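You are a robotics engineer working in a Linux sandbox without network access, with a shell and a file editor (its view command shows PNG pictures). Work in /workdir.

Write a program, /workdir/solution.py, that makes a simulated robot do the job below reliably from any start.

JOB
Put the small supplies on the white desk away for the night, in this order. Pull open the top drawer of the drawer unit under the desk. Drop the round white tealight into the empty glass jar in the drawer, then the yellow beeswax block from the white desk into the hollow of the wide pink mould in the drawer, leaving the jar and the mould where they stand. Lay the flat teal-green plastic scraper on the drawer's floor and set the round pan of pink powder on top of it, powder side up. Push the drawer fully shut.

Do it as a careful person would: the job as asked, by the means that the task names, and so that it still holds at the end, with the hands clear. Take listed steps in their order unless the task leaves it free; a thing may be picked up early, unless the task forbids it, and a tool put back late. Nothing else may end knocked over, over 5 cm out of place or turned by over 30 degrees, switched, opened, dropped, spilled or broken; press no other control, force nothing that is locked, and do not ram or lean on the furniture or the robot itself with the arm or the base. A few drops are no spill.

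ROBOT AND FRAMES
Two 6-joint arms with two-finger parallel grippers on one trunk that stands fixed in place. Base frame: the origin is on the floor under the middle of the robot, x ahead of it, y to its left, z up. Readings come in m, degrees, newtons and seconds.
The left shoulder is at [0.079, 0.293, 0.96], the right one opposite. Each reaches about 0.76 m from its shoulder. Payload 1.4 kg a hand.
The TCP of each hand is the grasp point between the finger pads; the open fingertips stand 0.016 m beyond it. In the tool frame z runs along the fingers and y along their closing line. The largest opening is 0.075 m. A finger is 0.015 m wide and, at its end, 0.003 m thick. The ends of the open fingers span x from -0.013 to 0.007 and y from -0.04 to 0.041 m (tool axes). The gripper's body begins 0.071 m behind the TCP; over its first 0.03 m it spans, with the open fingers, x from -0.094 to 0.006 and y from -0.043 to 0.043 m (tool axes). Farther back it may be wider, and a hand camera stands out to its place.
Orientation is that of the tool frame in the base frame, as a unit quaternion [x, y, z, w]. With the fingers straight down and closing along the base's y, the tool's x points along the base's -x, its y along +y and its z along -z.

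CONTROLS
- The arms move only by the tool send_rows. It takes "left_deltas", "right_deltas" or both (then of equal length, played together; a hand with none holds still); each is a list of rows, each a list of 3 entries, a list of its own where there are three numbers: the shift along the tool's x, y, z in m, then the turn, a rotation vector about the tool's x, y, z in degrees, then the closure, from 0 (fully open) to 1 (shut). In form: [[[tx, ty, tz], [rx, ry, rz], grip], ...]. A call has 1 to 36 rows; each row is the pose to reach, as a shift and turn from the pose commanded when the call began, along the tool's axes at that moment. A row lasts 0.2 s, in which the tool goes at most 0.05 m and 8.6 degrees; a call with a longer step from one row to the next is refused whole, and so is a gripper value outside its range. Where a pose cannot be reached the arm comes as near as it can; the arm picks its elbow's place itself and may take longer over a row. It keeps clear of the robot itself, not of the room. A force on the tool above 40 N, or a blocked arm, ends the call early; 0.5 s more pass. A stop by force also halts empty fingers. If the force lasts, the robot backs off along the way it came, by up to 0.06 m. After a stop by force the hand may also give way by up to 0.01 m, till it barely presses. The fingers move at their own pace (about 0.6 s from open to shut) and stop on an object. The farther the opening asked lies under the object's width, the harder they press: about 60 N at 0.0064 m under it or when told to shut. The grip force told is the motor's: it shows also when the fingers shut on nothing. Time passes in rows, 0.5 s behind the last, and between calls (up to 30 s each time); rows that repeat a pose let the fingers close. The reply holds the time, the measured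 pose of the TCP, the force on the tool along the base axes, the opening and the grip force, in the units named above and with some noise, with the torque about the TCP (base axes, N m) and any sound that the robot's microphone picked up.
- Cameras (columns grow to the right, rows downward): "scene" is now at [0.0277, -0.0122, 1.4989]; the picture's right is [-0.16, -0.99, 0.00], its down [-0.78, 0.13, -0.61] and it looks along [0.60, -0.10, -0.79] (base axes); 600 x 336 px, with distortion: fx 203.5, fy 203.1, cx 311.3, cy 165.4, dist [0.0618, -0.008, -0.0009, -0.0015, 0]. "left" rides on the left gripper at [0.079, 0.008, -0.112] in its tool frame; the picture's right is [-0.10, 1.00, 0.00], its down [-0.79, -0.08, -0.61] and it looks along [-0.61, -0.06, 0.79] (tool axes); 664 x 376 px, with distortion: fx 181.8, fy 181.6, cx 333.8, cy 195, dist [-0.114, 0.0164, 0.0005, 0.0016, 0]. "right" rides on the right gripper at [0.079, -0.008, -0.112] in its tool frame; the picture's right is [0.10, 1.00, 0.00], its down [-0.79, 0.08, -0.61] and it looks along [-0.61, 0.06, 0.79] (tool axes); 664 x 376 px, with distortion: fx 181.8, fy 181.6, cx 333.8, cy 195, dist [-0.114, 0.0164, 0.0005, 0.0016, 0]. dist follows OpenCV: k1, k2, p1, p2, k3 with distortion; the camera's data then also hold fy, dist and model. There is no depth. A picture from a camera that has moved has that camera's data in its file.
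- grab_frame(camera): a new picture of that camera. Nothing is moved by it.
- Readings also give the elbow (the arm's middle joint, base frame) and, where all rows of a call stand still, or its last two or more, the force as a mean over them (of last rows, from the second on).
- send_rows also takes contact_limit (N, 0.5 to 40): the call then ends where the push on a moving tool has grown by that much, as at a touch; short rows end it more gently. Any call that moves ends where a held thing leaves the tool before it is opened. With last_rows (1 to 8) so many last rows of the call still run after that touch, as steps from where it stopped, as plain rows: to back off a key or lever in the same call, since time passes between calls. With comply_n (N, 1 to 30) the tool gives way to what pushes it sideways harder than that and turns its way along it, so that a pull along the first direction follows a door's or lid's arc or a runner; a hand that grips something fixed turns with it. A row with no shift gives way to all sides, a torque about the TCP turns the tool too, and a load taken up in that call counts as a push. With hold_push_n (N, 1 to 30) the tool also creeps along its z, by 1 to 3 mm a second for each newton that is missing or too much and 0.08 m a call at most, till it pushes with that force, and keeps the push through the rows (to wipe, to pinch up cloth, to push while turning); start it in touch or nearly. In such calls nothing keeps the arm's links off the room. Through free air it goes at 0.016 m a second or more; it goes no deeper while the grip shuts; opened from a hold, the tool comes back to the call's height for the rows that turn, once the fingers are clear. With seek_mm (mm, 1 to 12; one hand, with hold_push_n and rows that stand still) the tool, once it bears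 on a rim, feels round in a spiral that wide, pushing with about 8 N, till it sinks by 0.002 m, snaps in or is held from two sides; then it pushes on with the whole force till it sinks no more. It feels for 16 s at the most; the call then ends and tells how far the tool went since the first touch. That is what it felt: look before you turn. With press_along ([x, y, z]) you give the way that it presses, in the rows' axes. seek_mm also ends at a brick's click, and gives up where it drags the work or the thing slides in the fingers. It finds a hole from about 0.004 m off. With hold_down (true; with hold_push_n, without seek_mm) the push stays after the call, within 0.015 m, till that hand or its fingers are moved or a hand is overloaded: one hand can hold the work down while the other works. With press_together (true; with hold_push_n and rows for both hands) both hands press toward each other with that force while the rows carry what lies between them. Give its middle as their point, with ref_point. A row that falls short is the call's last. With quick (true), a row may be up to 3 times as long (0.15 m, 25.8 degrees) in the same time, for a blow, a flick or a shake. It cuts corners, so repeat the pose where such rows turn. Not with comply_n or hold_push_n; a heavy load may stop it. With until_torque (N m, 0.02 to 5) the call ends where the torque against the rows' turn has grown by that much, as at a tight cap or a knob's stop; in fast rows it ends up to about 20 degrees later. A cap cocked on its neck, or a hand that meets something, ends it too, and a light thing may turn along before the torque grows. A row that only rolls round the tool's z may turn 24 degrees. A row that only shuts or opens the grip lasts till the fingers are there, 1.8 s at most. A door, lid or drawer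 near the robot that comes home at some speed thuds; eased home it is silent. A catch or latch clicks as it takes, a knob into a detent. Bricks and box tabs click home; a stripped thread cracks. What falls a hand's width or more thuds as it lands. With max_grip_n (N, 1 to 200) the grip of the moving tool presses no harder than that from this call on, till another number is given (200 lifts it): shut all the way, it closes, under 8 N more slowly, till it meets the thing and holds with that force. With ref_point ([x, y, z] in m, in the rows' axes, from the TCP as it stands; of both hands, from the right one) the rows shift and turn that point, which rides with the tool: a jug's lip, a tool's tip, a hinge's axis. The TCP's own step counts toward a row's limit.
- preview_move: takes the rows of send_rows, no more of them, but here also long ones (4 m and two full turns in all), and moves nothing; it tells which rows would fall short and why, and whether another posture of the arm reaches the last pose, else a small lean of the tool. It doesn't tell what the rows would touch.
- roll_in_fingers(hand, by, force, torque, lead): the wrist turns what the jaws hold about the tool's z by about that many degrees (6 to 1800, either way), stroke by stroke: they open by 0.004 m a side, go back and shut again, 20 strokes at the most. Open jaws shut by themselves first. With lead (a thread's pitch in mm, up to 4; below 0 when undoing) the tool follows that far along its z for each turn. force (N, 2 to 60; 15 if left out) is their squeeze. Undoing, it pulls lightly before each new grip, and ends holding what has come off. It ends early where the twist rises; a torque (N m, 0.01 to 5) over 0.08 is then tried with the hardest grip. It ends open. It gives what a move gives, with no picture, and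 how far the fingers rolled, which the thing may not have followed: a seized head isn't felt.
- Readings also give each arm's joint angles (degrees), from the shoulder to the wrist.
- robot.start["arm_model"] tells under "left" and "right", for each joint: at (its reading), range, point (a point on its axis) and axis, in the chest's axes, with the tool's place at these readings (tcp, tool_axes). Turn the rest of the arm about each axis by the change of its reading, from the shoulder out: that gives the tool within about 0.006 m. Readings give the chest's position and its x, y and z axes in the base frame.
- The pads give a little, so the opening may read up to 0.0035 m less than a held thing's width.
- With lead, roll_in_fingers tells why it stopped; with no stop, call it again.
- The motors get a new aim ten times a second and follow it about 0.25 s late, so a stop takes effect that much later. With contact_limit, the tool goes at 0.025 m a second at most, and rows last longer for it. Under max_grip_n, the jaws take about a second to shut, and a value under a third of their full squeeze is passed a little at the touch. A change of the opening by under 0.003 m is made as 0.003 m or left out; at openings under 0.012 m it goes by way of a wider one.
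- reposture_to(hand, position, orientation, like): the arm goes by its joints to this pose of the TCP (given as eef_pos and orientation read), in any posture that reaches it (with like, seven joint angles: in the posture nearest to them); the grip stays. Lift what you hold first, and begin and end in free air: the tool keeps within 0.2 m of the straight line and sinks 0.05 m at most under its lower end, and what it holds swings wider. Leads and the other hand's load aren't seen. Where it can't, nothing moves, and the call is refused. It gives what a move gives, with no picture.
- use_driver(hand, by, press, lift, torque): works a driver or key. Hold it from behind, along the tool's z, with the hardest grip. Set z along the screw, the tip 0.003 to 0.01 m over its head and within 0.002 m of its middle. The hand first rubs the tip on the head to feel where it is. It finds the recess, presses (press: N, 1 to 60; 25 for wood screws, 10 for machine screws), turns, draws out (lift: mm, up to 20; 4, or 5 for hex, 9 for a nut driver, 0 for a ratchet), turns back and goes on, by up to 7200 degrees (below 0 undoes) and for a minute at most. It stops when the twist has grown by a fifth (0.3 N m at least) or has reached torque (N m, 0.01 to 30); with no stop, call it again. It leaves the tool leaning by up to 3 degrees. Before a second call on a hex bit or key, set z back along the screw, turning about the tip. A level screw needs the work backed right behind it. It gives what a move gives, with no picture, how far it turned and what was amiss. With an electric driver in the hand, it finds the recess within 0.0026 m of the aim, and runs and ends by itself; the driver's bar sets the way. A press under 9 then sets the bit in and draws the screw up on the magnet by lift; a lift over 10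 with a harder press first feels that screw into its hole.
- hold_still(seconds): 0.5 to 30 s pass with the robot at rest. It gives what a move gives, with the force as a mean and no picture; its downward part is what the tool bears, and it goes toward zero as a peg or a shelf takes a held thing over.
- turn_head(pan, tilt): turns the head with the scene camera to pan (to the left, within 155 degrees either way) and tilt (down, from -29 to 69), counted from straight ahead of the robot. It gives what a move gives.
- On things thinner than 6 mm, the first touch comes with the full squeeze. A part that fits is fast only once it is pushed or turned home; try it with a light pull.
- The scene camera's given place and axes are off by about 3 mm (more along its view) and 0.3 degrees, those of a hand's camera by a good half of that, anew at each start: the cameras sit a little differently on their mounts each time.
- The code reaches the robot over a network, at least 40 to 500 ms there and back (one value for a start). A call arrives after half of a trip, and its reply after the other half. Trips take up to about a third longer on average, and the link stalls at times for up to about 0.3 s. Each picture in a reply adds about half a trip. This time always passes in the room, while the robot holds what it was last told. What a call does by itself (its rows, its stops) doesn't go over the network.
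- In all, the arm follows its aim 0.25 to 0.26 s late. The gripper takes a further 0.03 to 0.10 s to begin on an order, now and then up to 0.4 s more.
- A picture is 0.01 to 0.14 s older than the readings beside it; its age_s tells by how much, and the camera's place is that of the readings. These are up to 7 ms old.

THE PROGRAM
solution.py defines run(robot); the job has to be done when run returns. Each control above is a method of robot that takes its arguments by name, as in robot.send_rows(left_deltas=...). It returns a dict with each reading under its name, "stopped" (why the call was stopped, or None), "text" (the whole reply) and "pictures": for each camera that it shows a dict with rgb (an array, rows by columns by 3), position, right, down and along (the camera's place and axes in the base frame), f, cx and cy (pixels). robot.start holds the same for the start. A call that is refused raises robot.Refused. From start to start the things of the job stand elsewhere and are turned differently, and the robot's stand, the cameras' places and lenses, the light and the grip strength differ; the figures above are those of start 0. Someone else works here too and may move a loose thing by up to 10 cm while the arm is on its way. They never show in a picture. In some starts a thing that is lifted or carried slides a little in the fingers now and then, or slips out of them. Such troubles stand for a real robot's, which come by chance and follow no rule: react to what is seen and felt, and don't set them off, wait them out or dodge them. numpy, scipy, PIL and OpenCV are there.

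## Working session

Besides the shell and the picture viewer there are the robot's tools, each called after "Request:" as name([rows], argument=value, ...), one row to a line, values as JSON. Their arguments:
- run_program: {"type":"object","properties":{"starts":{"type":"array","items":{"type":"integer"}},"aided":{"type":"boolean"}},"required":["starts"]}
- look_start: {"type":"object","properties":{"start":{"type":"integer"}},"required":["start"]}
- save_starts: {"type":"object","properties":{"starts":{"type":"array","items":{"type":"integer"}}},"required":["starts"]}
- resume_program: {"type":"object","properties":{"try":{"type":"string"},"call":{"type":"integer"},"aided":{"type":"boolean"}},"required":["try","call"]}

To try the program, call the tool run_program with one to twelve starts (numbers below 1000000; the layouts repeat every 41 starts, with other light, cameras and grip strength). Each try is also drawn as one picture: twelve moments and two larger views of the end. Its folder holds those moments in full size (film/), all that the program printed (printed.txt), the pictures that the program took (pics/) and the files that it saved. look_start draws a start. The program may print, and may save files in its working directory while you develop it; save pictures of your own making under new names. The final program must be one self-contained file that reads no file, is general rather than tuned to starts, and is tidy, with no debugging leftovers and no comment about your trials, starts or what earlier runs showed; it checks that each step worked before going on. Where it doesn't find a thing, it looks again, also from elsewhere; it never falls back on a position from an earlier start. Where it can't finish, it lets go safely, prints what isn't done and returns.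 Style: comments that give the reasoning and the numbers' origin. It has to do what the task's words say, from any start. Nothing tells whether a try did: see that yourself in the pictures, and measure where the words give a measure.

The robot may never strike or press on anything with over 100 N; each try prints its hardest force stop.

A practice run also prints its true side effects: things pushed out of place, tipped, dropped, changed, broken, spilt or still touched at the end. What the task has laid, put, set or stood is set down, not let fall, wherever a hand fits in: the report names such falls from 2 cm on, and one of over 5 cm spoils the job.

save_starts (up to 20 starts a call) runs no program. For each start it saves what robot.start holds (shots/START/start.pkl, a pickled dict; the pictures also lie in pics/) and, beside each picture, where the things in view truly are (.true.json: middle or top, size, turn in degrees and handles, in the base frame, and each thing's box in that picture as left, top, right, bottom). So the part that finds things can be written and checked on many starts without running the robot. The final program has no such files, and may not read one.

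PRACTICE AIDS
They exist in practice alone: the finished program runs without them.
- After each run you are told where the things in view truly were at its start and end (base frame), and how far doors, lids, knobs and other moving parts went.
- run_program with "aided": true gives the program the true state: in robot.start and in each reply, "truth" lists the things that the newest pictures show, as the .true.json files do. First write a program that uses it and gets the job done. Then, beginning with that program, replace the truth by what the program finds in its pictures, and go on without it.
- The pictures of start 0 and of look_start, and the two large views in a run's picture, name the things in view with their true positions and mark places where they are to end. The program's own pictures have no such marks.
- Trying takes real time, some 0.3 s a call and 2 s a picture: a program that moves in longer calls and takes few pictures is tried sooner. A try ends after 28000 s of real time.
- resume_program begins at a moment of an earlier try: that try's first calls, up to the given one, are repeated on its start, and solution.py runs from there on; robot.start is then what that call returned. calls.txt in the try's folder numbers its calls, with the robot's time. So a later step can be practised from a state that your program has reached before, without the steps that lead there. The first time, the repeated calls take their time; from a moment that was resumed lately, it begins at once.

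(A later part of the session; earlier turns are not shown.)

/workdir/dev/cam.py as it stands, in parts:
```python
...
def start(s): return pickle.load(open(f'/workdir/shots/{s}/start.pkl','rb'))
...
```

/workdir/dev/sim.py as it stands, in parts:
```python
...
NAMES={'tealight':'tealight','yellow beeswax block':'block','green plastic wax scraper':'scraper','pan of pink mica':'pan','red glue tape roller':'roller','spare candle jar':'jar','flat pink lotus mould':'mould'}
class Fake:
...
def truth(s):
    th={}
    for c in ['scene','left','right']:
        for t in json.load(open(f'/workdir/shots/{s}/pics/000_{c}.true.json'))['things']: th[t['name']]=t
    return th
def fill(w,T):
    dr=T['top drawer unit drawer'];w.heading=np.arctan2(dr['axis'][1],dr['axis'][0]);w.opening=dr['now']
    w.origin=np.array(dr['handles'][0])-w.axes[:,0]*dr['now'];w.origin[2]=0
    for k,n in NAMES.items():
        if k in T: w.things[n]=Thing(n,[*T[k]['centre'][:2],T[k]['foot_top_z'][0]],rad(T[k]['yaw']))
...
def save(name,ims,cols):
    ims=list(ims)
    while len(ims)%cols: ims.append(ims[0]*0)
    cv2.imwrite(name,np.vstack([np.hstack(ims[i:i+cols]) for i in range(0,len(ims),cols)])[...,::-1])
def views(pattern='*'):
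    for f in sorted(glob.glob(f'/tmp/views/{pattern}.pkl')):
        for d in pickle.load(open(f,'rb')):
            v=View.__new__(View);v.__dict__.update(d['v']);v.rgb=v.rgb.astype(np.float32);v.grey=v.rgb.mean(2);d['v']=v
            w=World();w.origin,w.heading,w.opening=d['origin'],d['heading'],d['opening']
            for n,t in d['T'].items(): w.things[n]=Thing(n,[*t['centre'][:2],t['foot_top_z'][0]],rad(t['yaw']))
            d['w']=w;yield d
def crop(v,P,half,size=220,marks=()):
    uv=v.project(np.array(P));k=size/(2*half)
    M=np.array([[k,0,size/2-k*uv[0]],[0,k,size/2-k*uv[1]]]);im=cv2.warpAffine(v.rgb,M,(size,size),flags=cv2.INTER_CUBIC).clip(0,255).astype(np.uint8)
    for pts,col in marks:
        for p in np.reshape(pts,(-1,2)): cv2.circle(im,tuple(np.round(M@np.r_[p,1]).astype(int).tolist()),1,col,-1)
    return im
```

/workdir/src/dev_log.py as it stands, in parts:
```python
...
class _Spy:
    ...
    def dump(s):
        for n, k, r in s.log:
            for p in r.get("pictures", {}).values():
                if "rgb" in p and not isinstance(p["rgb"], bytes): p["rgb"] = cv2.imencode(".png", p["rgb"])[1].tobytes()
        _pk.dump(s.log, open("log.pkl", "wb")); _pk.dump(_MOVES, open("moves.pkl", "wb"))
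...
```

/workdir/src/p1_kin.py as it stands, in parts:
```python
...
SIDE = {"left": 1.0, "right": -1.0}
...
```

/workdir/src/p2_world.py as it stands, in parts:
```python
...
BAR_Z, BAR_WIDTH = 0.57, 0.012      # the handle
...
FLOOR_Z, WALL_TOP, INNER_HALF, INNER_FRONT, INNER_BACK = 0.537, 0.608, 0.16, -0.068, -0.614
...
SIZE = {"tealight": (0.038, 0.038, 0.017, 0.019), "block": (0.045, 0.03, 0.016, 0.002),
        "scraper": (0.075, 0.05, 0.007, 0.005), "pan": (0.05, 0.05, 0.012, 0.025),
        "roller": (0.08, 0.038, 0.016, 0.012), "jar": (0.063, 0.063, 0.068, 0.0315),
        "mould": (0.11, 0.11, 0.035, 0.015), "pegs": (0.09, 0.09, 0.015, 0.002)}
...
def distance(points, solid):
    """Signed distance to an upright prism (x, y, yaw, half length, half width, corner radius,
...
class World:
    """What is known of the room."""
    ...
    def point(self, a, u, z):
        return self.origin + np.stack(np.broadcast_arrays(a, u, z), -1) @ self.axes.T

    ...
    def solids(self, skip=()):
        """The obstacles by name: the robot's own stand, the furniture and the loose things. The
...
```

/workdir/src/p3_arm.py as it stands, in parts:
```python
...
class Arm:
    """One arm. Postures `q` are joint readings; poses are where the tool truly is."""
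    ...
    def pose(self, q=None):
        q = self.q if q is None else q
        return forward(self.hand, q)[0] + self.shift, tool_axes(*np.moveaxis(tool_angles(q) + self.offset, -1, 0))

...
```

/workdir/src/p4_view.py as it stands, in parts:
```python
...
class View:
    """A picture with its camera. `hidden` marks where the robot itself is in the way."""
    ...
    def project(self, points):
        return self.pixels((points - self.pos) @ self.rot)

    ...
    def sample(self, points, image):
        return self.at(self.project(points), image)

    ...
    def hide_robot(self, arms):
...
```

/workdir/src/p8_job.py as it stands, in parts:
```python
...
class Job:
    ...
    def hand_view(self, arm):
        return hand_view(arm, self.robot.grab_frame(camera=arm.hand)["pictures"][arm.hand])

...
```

```bash
cd /workdir; cat src/p8_job.py src/dev_log.py src/dev_a.py; cat dev/sim.py dev/cache.py dev/tr.py dev/fit0.py dev/mos.py
```

```text
# --------------------------------------------------------------------- the job
GRIP_FORCE = 20             # N


class Job:
    def __init__(self, robot):
        self.robot, self.world, self.rng = robot, World(), np.random.default_rng(0)
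        self.arms = [Arm(robot, hand, self.world) for hand in SIDE]
        self.arms[0].other, self.arms[1].other = self.arms[::-1]

    # ---- looking
    def head_view(self, target):
        sight = target - np.array(self.robot.start["pictures"]["scene"]["position"])
        pan, tilt = np.degrees([np.arctan2(sight[1], sight[0]), np.arctan2(-sight[2], np.hypot(*sight[:2]))])
        self.robot.turn_head(pan=float(np.clip(pan, -100, 100)), tilt=float(np.clip(tilt, 0, 68)))
        view = View(self.robot.grab_frame(camera="scene")["pictures"]["scene"])
        view.hide_robot(self.arms)
        return view

    def hand_view(self, arm):
        return hand_view(arm, self.robot.grab_frame(camera=arm.hand)["pictures"][arm.hand])

    def look_at(self, target, ranges=(0.24, 0.2, 0.3, 0.36, 0.45), arms=None):
        arm, q = viewpoint(arms or self.arms, target, ranges)
        if arm is None:
            return None
        self.go(arm, q)
        return self.hand_view(arm)

    # ---- moving
    def park(self, arm):
        if np.abs(arm.q - parked(arm.hand)).max() > 0.1:
            travel(arm, parked(arm.hand), self.rng)

    def go(self, arm, q):
        self.park(arm.other)
        travel(arm, q, self.rng)

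    def slide_drawer(self, goal):
        world = self.world
        out = world.axes[:, 0]
        for _ in range(6):
            if abs(world.opening - goal) < 0.012:
                return
            for arm in self.arms:
                self.park(arm)
            plan = plan_slide(self.arms, world, goal)
            if plan is None:
                raise Trouble("the drawer is out of reach")
            arm, pos, rot, thick, stop = plan
            self.robot.say("slide", arm.hand, pos, rot[:, 2], thick, stop)
            arm.fingers(DRAWER_JAW)
            self.go(arm, arm.solve(pos - 0.05 * rot[:, 2], rot))
            self.hand_view(arm)
            arm.move(pos - 0.03 * rot[:, 2], rot)
            arm.move(pos, rot, 0.06, free=False)
            arm.fingers(0, force=40)
            self.robot.say("held", arm.width, world.local(arm.pos), world.local(pos))
            if abs(arm.width - thick) < 0.004:
                first, start = arm.pos, world.opening
                # The drawer's friction holds the soft arm back by up to 25 mm.
                aim = pos + (stop - start) * out
                arm.move(aim, rot, 0.1, free=False)
                for _ in range(6 if stop == goal else 0):
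                    before = arm.pos
                    arm.nudge(np.sign(stop - start) * 0.012 * out)
                    if np.linalg.norm(arm.pos - before) < 0.005:
                        break
                world.slide_to(np.clip(start + (arm.pos - first) @ out - 0.008 * np.sign(stop - start), 0, TRAVEL))
                self.robot.say("opening", world.opening, start + (arm.pos - first) @ out, arm.width)
                arm.move(arm.pose()[0], rot, free=False)
            arm.fingers(DRAWER_JAW)
            arm.move(arm.pose()[0] - 0.05 * rot[:, 2], rot)
            self.hand_view(arm)

    # ---- moving things
    def put(self, name):
        """Bring a thing home, in as many moves as it takes."""
        for _ in range(10):
            thing = self.world.things[name]
            move = plan_move(self.arms, self.world, thing)
            if move is None:
                self.drag(thing)
                continue
            self.robot.say("move", name, move.arm.hand, np.degrees([move.tilt, move.heading, move.end_heading]), move.foot, move.final)
            if self.pick(move) and self.place(move) and move.final:
                return
        raise Trouble("the %s could not be put in its place" % name)

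    def pick(self, move):
        arm, planned = move.arm, self.world.things[move.name]
        pos, rot = grasp(planned, planned.pos, move.heading, move.tilt)
        width = planned.width if planned.round or abs(np.sin(move.heading - planned.yaw)) < 0.5 else planned.length
        jaws = np.linspace(FULL_OPEN, width + 0.014, 4)
        gaps = [min(arm.clearance(arm.solve(pos, rot), jaw, (move.name, "strip"), SUPPORTS), 0.006) for jaw in jaws]
        arm.fingers(jaws[np.argmax(gaps)])
        self.go(arm, arm.solve(pos + HOVER * UP, rot))
        thing = self.see(arm, move.name)
        if thing is None or np.linalg.norm((thing.pos - planned.pos)[:2]) > 0.015:
            return False
        heading = move.heading + (0 if thing.round else wrap(thing.yaw - planned.yaw, np.pi))
        pos, rot = grasp(thing, thing.pos, heading, move.tilt)
        arm.move(pos + 0.025 * UP, rot)
        self.see(arm, move.name)
        met = arm.touch_down(pos - TIP_HEIGHT[move.name] * UP, rot)
        self.robot.say("touch", met, arm.pose()[0] - pos + TIP_HEIGHT[move.name] * UP)
        arm.move(np.r_[pos[:2], arm.pose()[0][2] + TIP_HEIGHT[move.name]], rot, free=False)
        arm.fingers(0, force=GRIP_FORCE)
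        self.robot.say("grip", arm.width, width, arm.pose()[0] - pos)
        if abs(arm.width - width) > 0.005:
            arm.fingers(FULL_OPEN)
            arm.move(pos + HOVER * UP, rot)
            return False
        del self.world.things[move.name]
        self.held = thing
        rim = rad(np.arange(0, 360, 45))
        outline = np.stack([thing.length / 2 * np.cos(rim), thing.width / 2 * np.sin(rim), 0 * rim], 1)
        arm.load = np.c_[(thing.pos + outline @ turn(2, thing.yaw).T - pos) @ rot, np.full(len(rim), 0.001)]
        arm.move(pos + HOVER * UP, rot)
        self.hand_view(arm)
        return True

    def place(self, move):
        arm, thing = move.arm, self.held
        pos, rot = grasp(thing, move.foot, move.end_heading, move.tilt)
        ahead = turn(2, move.end_heading)[:, 0]
        spots = [pos + rise * UP + on * ahead for rise, on in ((0.08, 0.03), (0.07, 0.015), (0.07, 0), (HOVER, 0))]
        gaps = np.minimum(arm.clearance(arm.solve(np.array(spots), rot)), 0.012)
        carry(arm, spots[gaps.argmax()], move.end_heading, move.tilt, self.rng)
        self.hand_view(arm)
        arm.move(pos + 0.03 * UP, rot)
        self.hand_view(arm)
        if move.final and move.name == "tealight":
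            arm.move(pos, rot, 0.04)
        else:
            met = arm.touch_down(pos, rot)
            self.robot.say("touch", met, arm.pose()[0] - pos)
            arm.move(arm.pose()[0], rot, free=False)
        self.robot.say("release", arm.width, arm.pose()[0] - pos)
        arm.fingers(arm.width + (0.008 if move.name == "tealight" else 0.014))
        arm.load, self.held = np.zeros((0, 4)), None
        self.world.things[move.name] = Thing(move.name, move.foot, thing.yaw + move.end_heading - move.heading)
        arm.move(pos + HOVER * UP, rot)
        arm.fingers(FULL_OPEN)
        self.see(arm, move.name)
        return True

    def drag(self, thing):
        plan = plan_drag(self.arms, self.world, thing)
        if plan is None:
            raise Trouble("the %s is out of reach" % thing.name)
        arm, pos, rot, shift = plan
        self.robot.say("drag", thing.name, arm.hand, pos, rot[:, 2], shift)
        arm.fingers(FULL_OPEN)
        self.go(arm, arm.solve(pos + HOVER * UP, rot))
        seen = self.see(arm, thing.name)
        if seen is None or np.linalg.norm((seen.pos - thing.pos)[:2]) > 0.015:
            return
        pos = pos + seen.pos - thing.pos
        arm.fingers(0.0)
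        arm.move(pos + 0.02 * UP, rot)
        met = arm.touch_down(pos, rot)
        self.robot.say("touch", met, arm.pose()[0] - pos)
        pos[2] = arm.pose()[0][2]
        arm.move(pos + shift, rot, 0.06, free=False, press=0.012)
        arm.move(arm.pose()[0] + HOVER * UP, rot)
        arm.fingers(FULL_OPEN)
        self.world.things[thing.name] = Thing(thing.name, thing.pos + shift, thing.yaw)
        self.see(arm, thing.name)




# ---- development only
import pickle as _pk, time as _tm, traceback as _tb
class _Spy:
    def __init__(s, robot):
        s._r = robot; s.log = [("start", {}, robot.start)]; s.start = robot.start; s.Refused = robot.Refused
        s.truth = {}; s._t(robot.start); s.f = open("trace.txt", "w")
    def _t(s, r):
        for t in r.get("truth") or []:
            d = s.truth.get("top drawer unit drawer")
            if t["name"] == "yellow beeswax block" and d and np.cross(d["axis"], np.subtract(t["centre"], d["centre"]))[2] < -0.9: continue
            s.truth[t["name"]] = t
    def __getattr__(s, name):
        def call(**k):
            r = getattr(s._r, name)(**k); s.log.append((name, k, r)); s._t(r)
            extra = [l for l in r["text"].split("\n") if not l.startswith(("left_", "right_", "chest", "head", "time_s", "taken")) and "allow" not in l]
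            h = "left" if "left_deltas" in k else "right" if "right_deltas" in k else k.get("hand")
            if h and h + "_eef_pos" in r:
                s.f.write(f"  #{len(s.log)-1} {r['time_s']} {h[0]} n={len(k.get(h+'_deltas', []))} {r[h+'_eef_pos']} F{r[h+'_force']} w={r[h+'_width']} g={r[h+'_grip_force']} {r['stopped'] or ''} {extra or ''}\n")
            else: s.f.write(f"  #{len(s.log)-1} {name} {k} {extra or ''}\n")
            s.f.flush(); return r
        return call
    def say(s, *a):
        s.f.write(" ".join(str(x) for x in a) + "\n"); s.f.flush()
    def dump(s):
        for n, k, r in s.log:
            for p in r.get("pictures", {}).values():
                if "rgb" in p and not isinstance(p["rgb"], bytes): p["rgb"] = cv2.imencode(".png", p["rgb"])[1].tobytes()
        _pk.dump(s.log, open("log.pkl", "wb")); _pk.dump(_MOVES, open("moves.pkl", "wb"))
_MOVES = []
_follow = Arm.follow
def _f(self, path, speed=0.15, free=True, press=0.0):
    q0, c0, b0 = self.q.copy(), self.command.copy(), self.band.copy()
    ok = _follow(self, path, speed, free, press)
    _MOVES.append(dict(hand=self.hand, q0=q0, c0=c0, band=b0, path=path[-12:], c=self.command.copy(), q=self.q.copy(), free=free, ok=ok, speed=speed, shift=self.shift.copy(), n=len(self.robot.log)))
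    return ok
Arm.follow = _f
np.set_printoptions(precision=4, suppress=True, linewidth=200)
NAMES={'tealight':'tealight','yellow beeswax block':'block','green plastic wax scraper':'scraper','pan of pink mica':'pan','red glue tape roller':'roller','spare candle jar':'jar','flat pink lotus mould':'mould'}
def _fill(w,T):
    dr=T['top drawer unit drawer']
    if w.origin is None:
        w.heading=np.arctan2(dr['axis'][1],dr['axis'][0]);w.opening=dr['now']
        w.origin=np.array(dr['handles'][0])-w.axes[:,0]*dr['now'];w.origin[2]=0
    for k,n in NAMES.items():
        if k in T: w.things[n]=Thing(n,[*T[k]['centre'][:2],T[k]['foot_top_z'][0]],rad(T[k]['yaw']))
class DevJob(Job):
    def see(self,arm,name):
        self.hand_view(arm); _fill(self.world,self.robot.truth); return self.world.things.get(name)
def run(robot):
    robot=_Spy(robot)
    try:
        j=DevJob(robot);w=j.world
        for a in j.arms: a.follow(np.linspace(a.q,parked(a.hand),20)[1:],0.2)
        v=j.head_view(np.array([0.55,0,0.75]))
        _fill(w,robot.truth)
        j.head_view(w.point(-0.1,-0.05,0.75))
        _fill(w,robot.truth)
        j.slide_drawer(TRAVEL)
        for a in j.arms: j.park(a); a.fingers(0.075)
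        j.head_view(w.point(0.2,0,0.56))
        _fill(w,robot.truth)
        w.things['pegs']=Thing('pegs',w.point(w.opening-.155,-.108,FLOOR_Z),w.heading)
        for p in [(0.2,0,0.54),(-0.15,0.05,0.75),(-0.15,-0.25,0.75)]:
            j.look_at(w.point(*p),(0.3,0.26,0.36,0.45) if p[2]<0.7 else (0.24,0.2,0.3,0.36,0.45))
        _fill(w,robot.truth)
        for n in ('jar','mould'): robot.say(n, w.local(w.things[n].pos)-[w.opening,0,0], np.degrees(w.things[n].yaw-w.heading))
        for n in ('tealight','block','scraper','pan'): j.put(n)
        for a in j.arms: j.park(a)
        j.head_view(w.point(0.2,0,0.56))
        j.slide_drawer(0.0)
        for a in j.arms: j.park(a)
        j.head_view(w.point(0,0,0.6))
    except Exception: print(_tb.format_exc()[-500:])
    robot.dump()
import sys,pickle,json,glob,time
exec(''.join(open(f).read() for f in sorted(glob.glob('/workdir/src/p*.py'))))
np.set_printoptions(precision=3,suppress=True,linewidth=200)
NAMES={'tealight':'tealight','yellow beeswax block':'block','green plastic wax scraper':'scraper','pan of pink mica':'pan','red glue tape roller':'roller','spare candle jar':'jar','flat pink lotus mould':'mould'}
class Fake:
    def __init__(s,n): s.start=pickle.load(open(f'/workdir/shots/{n}/start.pkl','rb'))
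def truth(s):
    th={}
    for c in ['scene','left','right']:
        for t in json.load(open(f'/workdir/shots/{s}/pics/000_{c}.true.json'))['things']: th[t['name']]=t
    return th
def fill(w,T):
    dr=T['top drawer unit drawer'];w.heading=np.arctan2(dr['axis'][1],dr['axis'][0]);w.opening=dr['now']
    w.origin=np.array(dr['handles'][0])-w.axes[:,0]*dr['now'];w.origin[2]=0
    for k,n in NAMES.items():
        if k in T: w.things[n]=Thing(n,[*T[k]['centre'][:2],T[k]['foot_top_z'][0]],rad(T[k]['yaw']))
def setup(s):
    w=World();fill(w,truth(s));r=Fake(s);A=[Arm(r,h,w) for h in SIDE];A[0].other,A[1].other=A[1],A[0]
    for a in A: a.q=parked(a.hand)
    return w,A
def load(run):
    L=pickle.load(open(run+'/log.pkl','rb'))
    for n,k,r in L:
        for p in r.get('pictures',{}).values():
            if isinstance(p['rgb'],bytes): p['rgb']=cv2.imdecode(np.frombuffer(p['rgb'],np.uint8),1)
    return L
def replay(run):
    """yield (index, camera, view, world(truth), arms, truthdict) for each picture of a run"""
    L=load(run);class_=type('R',(),{'start':L[0][2]});w=World();A=[Arm(class_,h,w) for h in SIDE];A[0].other,A[1].other=A[1],A[0];T={}
    for i,(n,k,r) in enumerate(L):
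        for t in r.get('truth') or []:
            d=T.get('top drawer unit drawer')
            if t['name']=='yellow beeswax block' and d and np.cross(d['axis'],np.subtract(t['centre'],d['centre']))[2]<-0.9: continue
            T[t['name']]=t
        if 'top drawer unit drawer' in T: fill(w,T)
        if 'left_eef_pos' in r:
            for a in A: a.note(r)
        if n=='grab_frame':
            c=k['camera'];p=r['pictures'][c]
            if c=='scene': v=View(p);v.hide_robot(A)
            else: v=hand_view(A[c=='right'],p)
            yield i,c,v,w,A,T
def plan_img(v,centre,half,res,yaw=0):
    g=np.arange(-half,half,res);y,x=np.meshgrid(-g,-g);P=np.array(centre)+np.stack([x,y,0*x],-1)@turn(2,yaw).T
    uv=v.project(P).astype(np.float32);return cv2.remap(v.rgb,uv[...,0],uv[...,1],cv2.INTER_CUBIC).clip(0,255).astype(np.uint8)
def save(name,ims,cols):
    ims=list(ims)
    while len(ims)%cols: ims.append(ims[0]*0)
    cv2.imwrite(name,np.vstack([np.hstack(ims[i:i+cols]) for i in range(0,len(ims),cols)])[...,::-1])
def views(pattern='*'):
    for f in sorted(glob.glob(f'/tmp/views/{pattern}.pkl')):
        for d in pickle.load(open(f,'rb')):
            v=View.__new__(View);v.__dict__.update(d['v']);v.rgb=v.rgb.astype(np.float32);v.grey=v.rgb.mean(2);d['v']=v
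            w=World();w.origin,w.heading,w.opening=d['origin'],d['heading'],d['opening']
            for n,t in d['T'].items(): w.things[n]=Thing(n,[*t['centre'][:2],t['foot_top_z'][0]],rad(t['yaw']))
            d['w']=w;yield d
def crop(v,P,half,size=220,marks=()):
    uv=v.project(np.array(P));k=size/(2*half)
    M=np.array([[k,0,size/2-k*uv[0]],[0,k,size/2-k*uv[1]]]);im=cv2.warpAffine(v.rgb,M,(size,size),flags=cv2.INTER_CUBIC).clip(0,255).astype(np.uint8)
    for pts,col in marks:
        for p in np.reshape(pts,(-1,2)): cv2.circle(im,tuple(np.round(M@np.r_[p,1]).astype(int).tolist()),1,col,-1)
    return im
# cache views: python3 dev/cache.py run...  -> /tmp/views/<run>.pkl : list of dicts
exec(open('/workdir/dev/sim.py').read())
import os,copy
os.makedirs('/tmp/views',exist_ok=True)
for run in sys.argv[1:]:
    out=[]
    for i,c,v,w,A,T in replay('runs/'+run):
        a=A[c=='right']
        cur={NAMES[k]:dict(t) for k,t in T.items() if k in NAMES}
        d=dict(v.__dict__);d['rgb']=v.rgb.astype(np.uint8);del d['grey']
        out.append(dict(run=run,i=i,cam=c,v=d,origin=w.origin,heading=w.heading,opening=w.opening,T=cur,q=a.q.copy(),width=a.width,pose=a.pose(),offset=a.offset.copy(),
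          pegs=[t['centre'] for k,t in T.items() if 'peg jaw' in k]))
    pickle.dump(out,open(f'/tmp/views/{run}.pkl','wb'))
# python3 dev/tr.py run name first last : trace lines with the true place of a thing
exec(open('/workdir/dev/sim.py').read())
run,name,a,b=sys.argv[1],sys.argv[2],int(sys.argv[3]),int(sys.argv[4])
L=pickle.load(open(f'runs/{run}/log.pkl','rb'));full={v:k for k,v in NAMES.items()}[name];on=False
for l in open(f'runs/{run}/trace.txt'):
    if l.startswith('  #'):
        i=int(l.split()[0][1:]);on=a<=i<=b
        t=[t for t in L[i][2].get('truth') or [] if t['name']==full]
        if on: print(l.rstrip()[:100].replace(', ',','),'|',(t[0]['centre'],t[0]['yaw'],t[0]['tilt']) if t else '')
    elif on: print(l.rstrip()[:120])
from man import *
from scipy.ndimage import map_coordinates,gaussian_filter
def ring(r,z,n=32): t=np.linspace(0,2*np.pi,n,endpoint=False);return np.stack([r*np.cos(t),r*np.sin(t),z+0*t],1)
def rbox(l,w,r,z):
    t=np.radians([0,30,60,90]);P=[]
    for k,(sx,sy) in enumerate(((1,1),(-1,1),(-1,-1),(1,-1))):
        P+=[[sx*(l/2-r)+r*np.cos(a+k*np.pi/2),sy*(w/2-r)+r*np.sin(a+k*np.pi/2),z] for a in t]
    return np.array(P)
MODEL={'pan':ring(.022,.012),'yel':np.vstack([rbox(.045,.03,.002,0),rbox(.045,.03,.002,.016)]),'gre':np.vstack([rbox(.075,.05,.005,0),rbox(.075,.05,.005,.006)])}
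CH={'pan':[1,-1,0],'yel':[.5,.5,-1],'gre':[-1,.6,.4]}
def hullpts(V,R,c,step):
    Y=(V-c)@R;n=(Y[:,:2]/Y[:,2:]).astype(np.float32);i=cv2.convexHull(n,returnPoints=False)[:,0];j=np.roll(i,-1)
    L=np.linalg.norm(n[j]-n[i],axis=1);S=np.r_[0,np.cumsum(L)];s=np.linspace(0,S[-1],64,endpoint=False)
    k=np.searchsorted(S,s,'right')-1;t=(s-S[k])/L[k]
    return i[k],j[k],t[:,None]
def fit(p,R,c,kind,x0,free_z=True):
    F=p['rgb'].astype(np.float32)@np.array(CH[kind],np.float32);G=p['rgb'].max(2).astype(np.float32)
    M=MODEL[kind];x=np.array(x0,float)
    def V(x): return M@Rz(x[3]).T+x[:3]
    for it,rg in enumerate((16,12,8,5,3,3)):
        i,j,t=hullpts(V(x),R,c,0)
        f=lambda x,e=0:proj(p,V(x)[i]*(1-t-e)+V(x)[j]*(t+e),R,c)
        uv=f(x);T=f(x,.01)-uv;T/=np.linalg.norm(T,axis=1,keepdims=True)+1e-12;N=np.stack([T[:,1],-T[:,0]],1)
        s=np.arange(-rg,rg+.1,.5);Q=uv[:,None]+s[None,:,None]*N[:,None]
        pr=map_coordinates(F,[Q[...,1],Q[...,0]],order=1,cval=np.nan);g=gaussian_filter(-np.gradient(pr,axis=1),(0,1.2))
        good=~np.isnan(g).any(1);g=np.nan_to_num(g);k=g[:,1:-1].argmax(1)+1;a=np.arange(len(k))
        d=s[k]+.25*(g[a,k-1]-g[a,k+1])/np.minimum(g[a,k-1]-2*g[a,k]+g[a,k+1],-1e-6)
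        O=uv+(d+3)[:,None]*N;good&=(g[a,k]>2)&(map_coordinates(G,[O[:,1],O[:,0]],order=1)>80)
        J=np.stack([((f(x+1e-5*v)-uv)*N).sum(1)/1e-5 for v in np.eye(4)],1)
        dx=np.zeros(4);P=np.diag(1/np.array([.05,.05,.03 if it>1 else .005,.3])**2)
        for _ in range(5):
            e=d-J@dx;w=good/(1+(e/(rg/4))**2)/.5**2
            dx=np.linalg.solve(J.T@(J*w[:,None])+P,J.T@(w*d))
        x+=dx
    return x,good.mean(),np.sqrt(np.mean(e[good]**2)) if good.any() else 9
import sys,cv2,numpy as np
# usage: mos.py out cols scale files...
out,cols,sc=sys.argv[1],int(sys.argv[2]),float(sys.argv[3])
ims=[]
for f in sys.argv[4:]:
    im=cv2.imread(f);c=np.zeros((376,664,3),np.uint8)
    if im.shape[0]>376 or im.shape[1]>664: 
        k=min(376/im.shape[0],664/im.shape[1]);im=cv2.resize(im,None,fx=k,fy=k,interpolation=cv2.INTER_AREA)
    c[:im.shape[0],:im.shape[1]]=im
    c=cv2.resize(c,None,fx=sc,fy=sc,interpolation=cv2.INTER_CUBIC if sc>1 else cv2.INTER_AREA)
    cv2.putText(c,f.split('/')[-1][:-4],(5,18),0,0.55,(0,0,255),2);ims.append(c)
while len(ims)%cols: ims.append(ims[0]*0)
cv2.imwrite(out,np.vstack([np.hstack(ims[i:i+cols]) for i in range(0,len(ims),cols)]))
```

```bash
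cd /workdir; ls runs /tmp/views; cat /tmp/t8.py | head -60; cat /tmp/t4.py; ls shots | wc -l; python3 - <<'E'
exec(open('/workdir/dev/sim.py').read())
from collections import Counter
print(Counter((d['run'],d['cam']) for d in views()))
E
```

```text
/tmp/views:
008_start0.pkl
008_start5.pkl
009_start0.pkl
010_start0.pkl
010_start22.pkl
010_start7.pkl
010_start8.pkl

runs:
002_start1
004_start0
005_start0
006_start27
007_start36
007_start8
008_start0
008_start5
009_start0
009_start8
010_start0
010_start22
010_start7
010_start8
011_start8
exec(open('/workdir/dev/sim.py').read())
S={}
for d in views():
    v,w=d['v'],d['w']
    if d['cam']=='scene' and d['i']<8:
        f=find_desk(v);print(d['run'],d['i'],None if f is None else (w.local(f[0])[:2]*1000,np.degrees(wrap(f[1]-w.heading)).round(2)))
    pts=[w.point(*combos(np.arange(-.3,-.02,.02),np.arange(-.5,.2,.02)),.75)] if v.pos[2]>.78 else []
    if w.opening>.5: pts+=[w.point(*combos(np.arange(.05,.44,.02),np.arange(-.12,.13,.02)),FLOOR_Z)]
    if not pts: continue
    P=np.vstack(pts);c=np.stack([v.sample(P,v.rgb[...,k]) for k in range(3)],1);c=c[np.isfinite(c[:,0])]
    if len(c)<20: continue
    wb=np.median(c/c.mean(1,keepdims=True),0)
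    def add(n,P):
        c=np.stack([v.sample(P,v.rgb[...,k]/wb[k]) for k in range(3)],1);c=c[np.isfinite(c[:,0])]
        if len(c)>=3:
            c=np.median(c,0);S.setdefault((n,d['cam']=='scene'),[]).append([np.log((c[0]+10)/(c[1]+10)),np.log((c[2]+10)/(c[1]+10)),c.max()])
    for n,t in w.things.items():
        if (t.pos[2]<.7 and w.opening<.5) or v.pos[2]<t.pos[2]+.05 or (d['cam']!='scene' and np.linalg.norm(v.pos-t.pos)>.4): continue
        o=np.array([[0,0,0],[.004,0,0],[-.004,0,0],[0,.004,0],[0,-.004,0]]) if n!='mould' else np.array([[.04,.04,0],[-.04,.04,0],[.04,-.04,0],[-.04,-.04,0]])@turn(2,t.yaw).T
        add(n,t.pos+[0,0,t.height]+o)
    if w.opening>.5:
        add('dfloor',pts[-1]);add('room',w.point(*combos(np.arange(.6,.9,.05),np.arange(-.2,.2,.05)),0.))
        if d['pegs']: add('peg',np.array(d['pegs'])+[0,0,.005])
    if v.pos[2]>.78: add('desk',pts[0])
for k in sorted(S):
    a=np.array(S[k]);print(k,len(a),'l1',np.percentile(a[:,0],[10,50,90]).round(2),'l2',np.percentile(a[:,1],[10,50,90]).round(2),'max',np.percentile(a[:,2],[10,50,90]).round())
exec(open('/workdir/dev/sim.py').read())
for s in [0,1,2,3,4,6,8,17,21,22,39]:
    w,A=setup(s)
    w.things['jar']=Thing('jar',w.point(-.38,.095,FLOOR_Z));w.things['mould']=Thing('mould',w.point(-.51,-.04,FLOOR_Z));w.things['pegs']=Thing('pegs',w.point(-.155,-.108,FLOOR_Z),w.heading)
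    w.slide_to(.535);out=[];t0=time.time()
    for n in ('tealight','block','scraper','pan'):
        t=w.things[n]
        for _ in range(4):
            m=plan_move(A,w,t)
            if m is None:
                d=plan_drag(A,w,t)
                if d is None: out.append(n+' STUCK');break
                out.append(f"drag {d[0].hand[0]} {np.linalg.norm(d[3]):.2f} tilt{np.degrees(np.arccos(-d[2][2,2])):.0f}");t.pos=t.pos+d[3];continue
            out.append(f"{n[0]}{'' if m.final else '-stage'} {m.arm.hand[0]} {np.degrees(m.tilt):.0f}")
            t.pos=m.foot.copy();t.yaw+=m.end_heading-m.heading
            if m.final: break
    print(s,' | '.join(out),'%.0fs'%(time.time()-t0))
40
Counter({('010_start0', 'left'): 45, ('010_start7', 'right'): 36, ('010_start8', 'left'): 27, ('010_start22', 'left'): 21, ('009_start0', 'right'): 10, ('010_start0', 'right'): 10, ('008_start5', 'left'): 6, ('008_start0', 'right'): 5, ('010_start7', 'scene'): 5, ('010_start8', 'scene'): 5, ('010_start7', 'left'): 4, ('010_start8', 'right'): 4, ('008_start0', 'scene'): 3, ('008_start5', 'scene'): 3, ('008_start5', 'right'): 3, ('009_start0', 'scene'): 3, ('010_start0', 'scene'): 3, ('010_start22', 'scene'): 3, ('008_start0', 'left'): 2, ('010_start22', 'right'): 2, ('009_start0', 'left'): 1})
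```

View /workdir/start0/pics/000_scene.png

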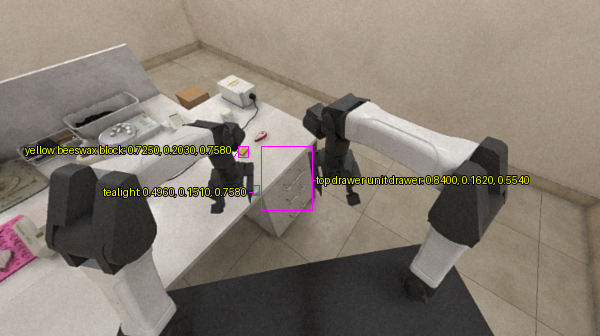

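```bash
cd /workdir; python3 - <<'E'
exec(open('/workdir/dev/sim.py').read())
D=list(views('010_start8'))
print([(d['i'],d['cam'][0]) for d in D])
ims=[]
for d in D:
    if d['cam']!='scene':
        im=d['v'].rgb.astype(np.uint8).copy();cv2.putText(im,str(d['i']),(5,22),0,.8,(255,0,0),2);ims.append(im)
save('/tmp/a.png',[cv2.resize(i,None,fx=.75,fy=.75,interpolation=cv2.INTER_AREA) for i in ims[2:18]],4)
E
```

```text
[(4, 's'), (6, 's'), (10, 'r'), (21, 'r'), (26, 's'), (28, 'l'), (30, 'l'), (32, 'l'), (35, 'l'), (37, 'l'), (42, 'l'), (44, 'l'), (46, 'l'), (51, 'l'), (54, 'l'), (56, 'l'), (61, 'l'), (63, 'l'), (65, 'l'), (71, 'l'), (74, 'l'), (76, 'l'), (81, 'l'), (83, 'l'), (85, 'l'), (91, 'l'), (94, 'l'), (96, 'l'), (101, 'l'), (103, 'l'), (105, 'l'), (111, 'l'), (114, 's'), (117, 'r'), (127, 'r'), (131, 's')]
```

View /tmp/a.png

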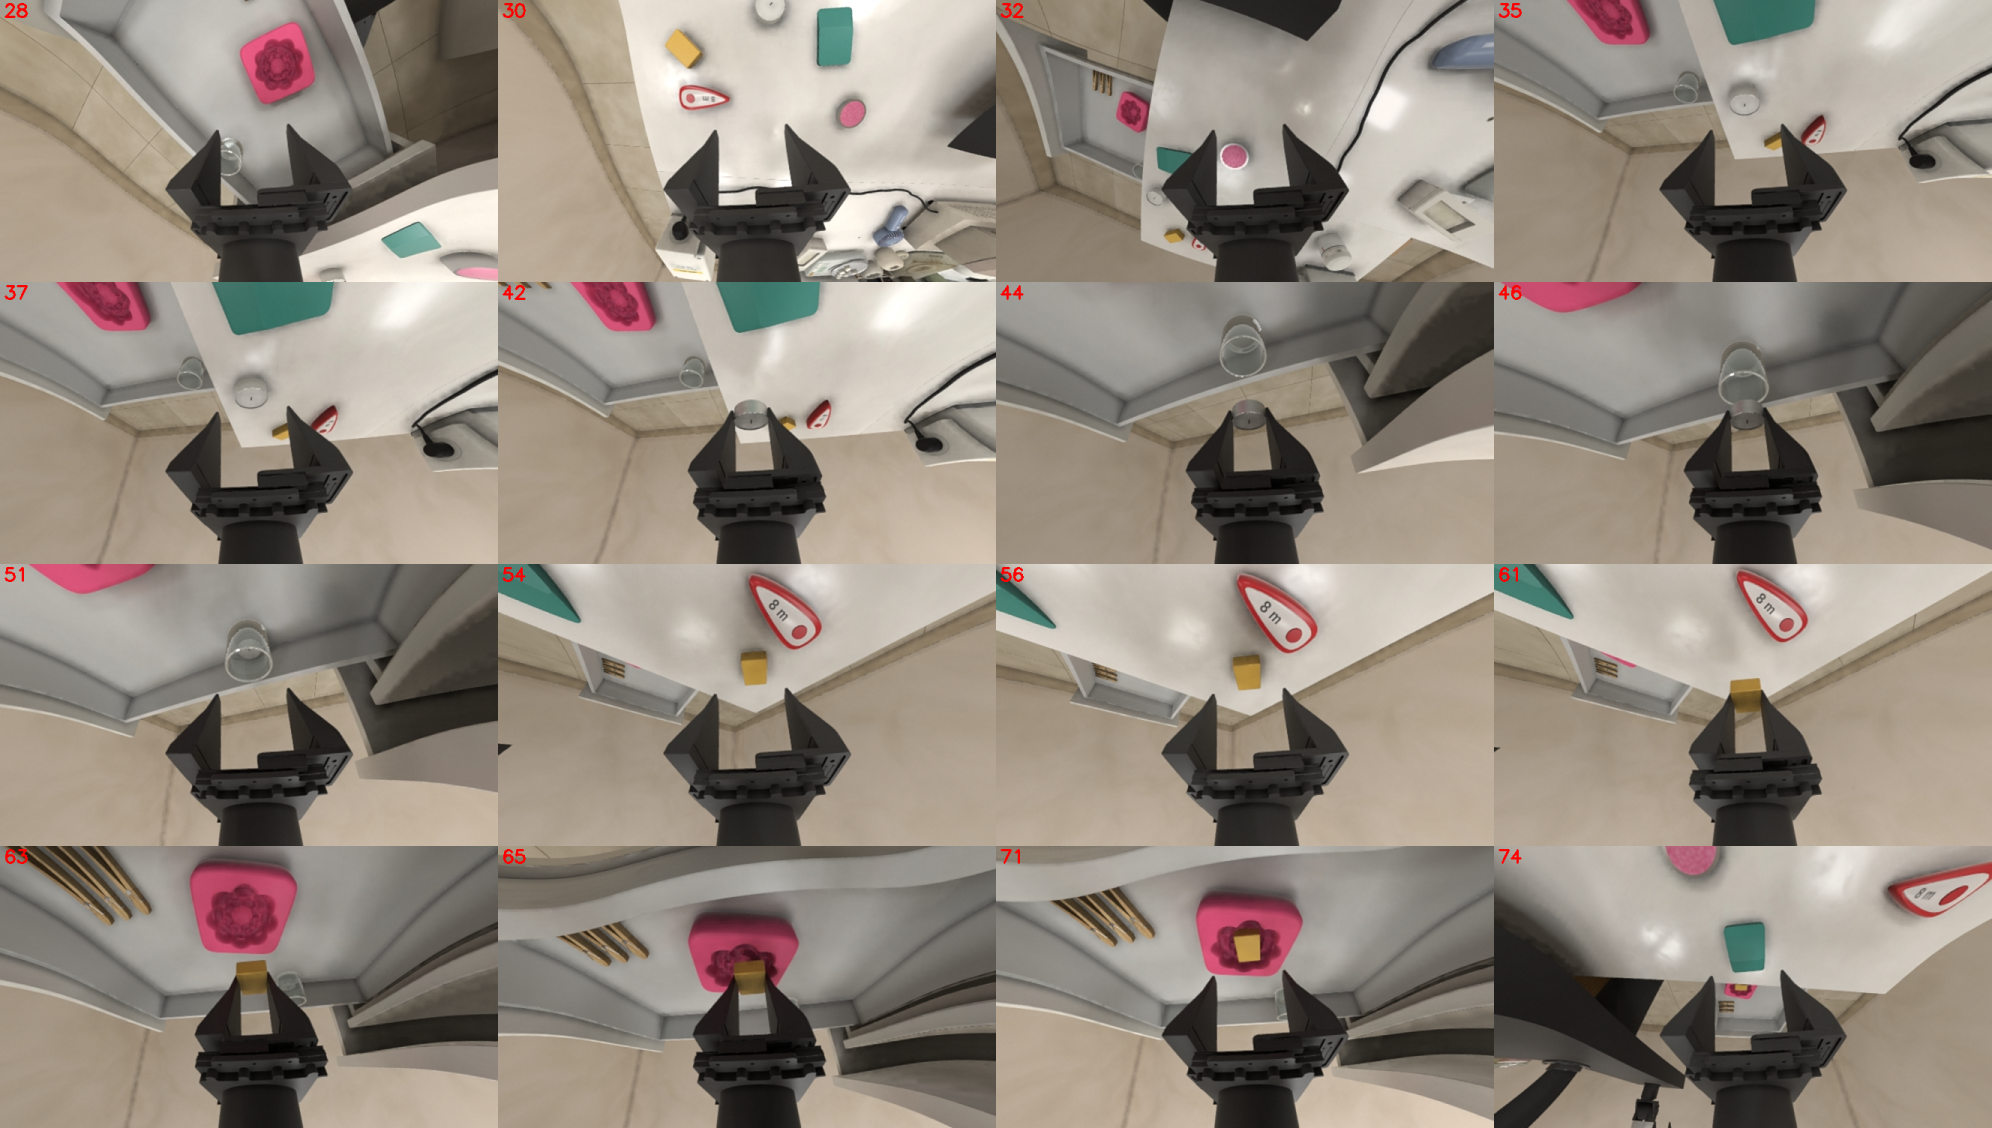

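```bash
cd /workdir; cat > /tmp/c0.py <<'E'
exec(open('/workdir/dev/sim.py').read())
for s in range(40):
    r=Fake(s);w=World();T=truth(s);fill(w,T);A=[Arm(r,h,w) for h in SIDE];A[0].other,A[1].other=A[1],A[0];out=[]
    for c in ('scene','left','right'):
        p=r.start['pictures'][c];a=A[c=='right']
        if c=='scene': v=View(p);v.hide_robot(A)
        else: v=hand_view(a,p)
        d=dict(v.__dict__);d['rgb']=v.rgb.astype(np.uint8);del d['grey']
        out.append(dict(run=f'000_start{s}',i=0,cam=c,v=d,origin=w.origin,heading=w.heading,opening=w.opening,T={NAMES[k]:dict(t) for k,t in T.items() if k in NAMES},q=a.q.copy(),width=a.width,pose=a.pose(),offset=a.offset.copy(),pegs=[]))
    pickle.dump(out,open(f'/tmp/views/000_start{s}.pkl','wb'))
E
time python3 /tmp/c0.py; python3 - <<'E'
exec(open('/workdir/dev/sim.py').read())
L=[]
for d in views():
    v,w=d['v'],d['w'];t=w.things.get('tealight')
    if t is None or abs(t.pos[2]-.75)>.002 or d['cam']=='scene' or v.pos[2]<.8: continue
    P=t.pos+[0,0,.01]
    if not np.isfinite(v.sample(P[None],v.grey))[0]: continue
    r=np.linalg.norm(P-v.pos);el=np.degrees(np.arcsin((v.pos[2]-P[2])/r))
    if r>.45 or el<25: continue
    im=crop(v,P,182*.045/r,150);cv2.putText(im,f"{d['run'][2:3]}_{d['run'][9:]} {d['i']} {r:.2f} {el:.0f}",(2,12),0,.4,(255,0,0),1);L.append((r,im))
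L.sort(key=lambda x:x[0]);print(len(L));save('/tmp/a.png',[x[1] for x in L[:72]],12)
E
```

```text
45
real	0m6.851s
user	0m6.309s
sys	0m0.963s
```

View /tmp/a.png

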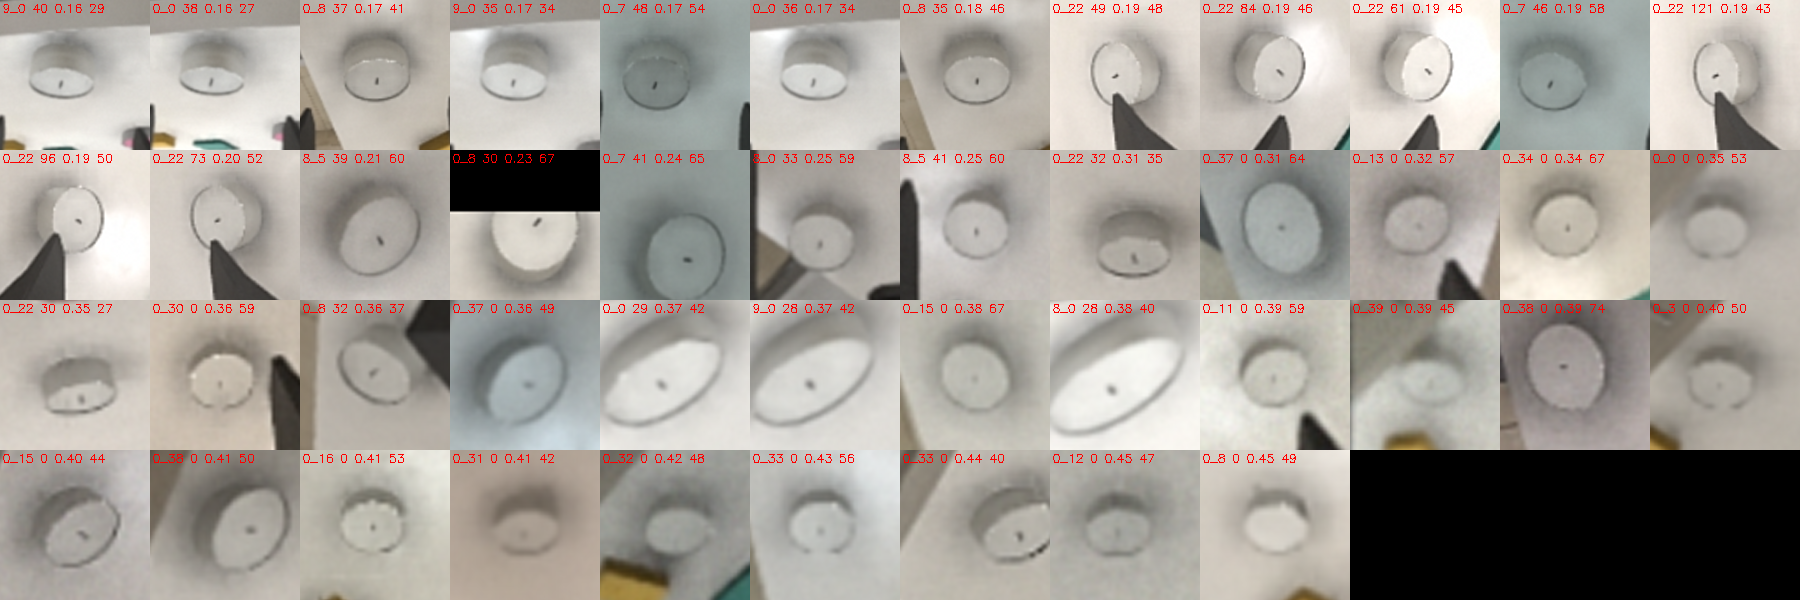

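```bash
cd /workdir; python3 - <<'E'
exec(open('/workdir/dev/sim.py').read())
L=[]
for d in views('0[01][089]*'):
    v,w=d['v'],d['w'];t=w.things.get('jar')
    if t is None or w.opening<.5 or abs(t.pos[2]-FLOOR_Z)>.003: continue
    P=t.pos+[0,0,.04]
    if not np.isfinite(v.sample(P[None],v.grey))[0]: continue
    r=np.linalg.norm(P-v.pos);el=np.degrees(np.arcsin((v.pos[2]-P[2])/r))
    line=P+np.linspace(0.05,1,60)[:,None]*(v.pos-P)
    if min(distance(line,s).min() for s in w.solids(list(SIZE)+['strip']).values())<0: continue
    if (r>.45 and d['cam']!='scene') or el<25: continue
    tl=w.things['tealight'].pos[2]<.56
    im=crop(v,P,182*.075/r,200);cv2.putText(im,f"{d['run'][2:3]}_{d['run'][9:]} {d['i']} {r:.2f} {el:.0f} {'T' if tl else ''}",(2,12),0,.45,(255,0,0),1);L.append((r,im))
L.sort(key=lambda x:x[0]);print(len(L));save('/tmp/a.png',[x[1] for x in L[:50]],10)
E
```

```text
28
```

View /tmp/a.png

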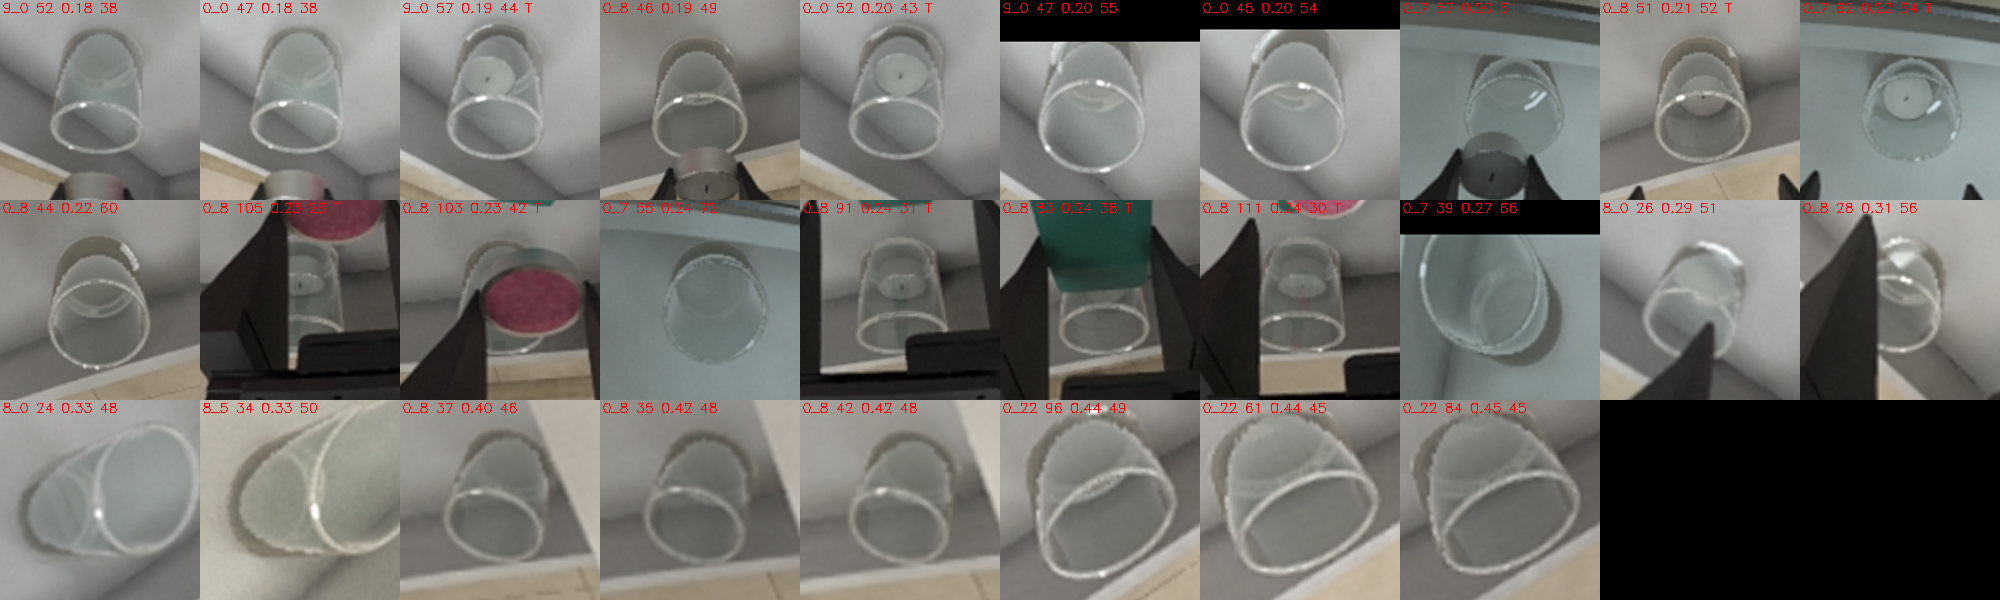

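```bash
cd /workdir; python3 - <<'E'
exec(open('/workdir/dev/sim.py').read())
L=[]
for d in views('0[01][089]*'):
    if d['run'][:3]=='000' or d['cam']=='scene': continue
    v,w=d['v'],d['w'];P=w.point(w.opening,0,BAR_Z)
    if np.linalg.norm(d['pose'][0]-P)>.19 or abs(d['width']-.042)>.003: continue
    im=v.rgb.astype(np.uint8).copy();s=w.opening
    for p in v.project(np.vstack([w.point(s,np.linspace(-.085,.085,2),BAR_Z),w.point(s-.04,np.linspace(-.2,.2,9),.63),w.point(s-.04,np.linspace(-.2,.2,9),.497)])): cv2.circle(im,tuple(np.round(p).astype(int).tolist()),2,(255,0,0),-1)
    cv2.putText(im,f"{d['run']} {d['i']}",(5,22),0,.7,(255,0,0),2);L.append(im)
print(len(L));save('/tmp/a.png',[cv2.resize(i,None,fx=.75,fy=.75,interpolation=cv2.INTER_AREA) for i in L[2:18]],4)
E
```

```text
24
```

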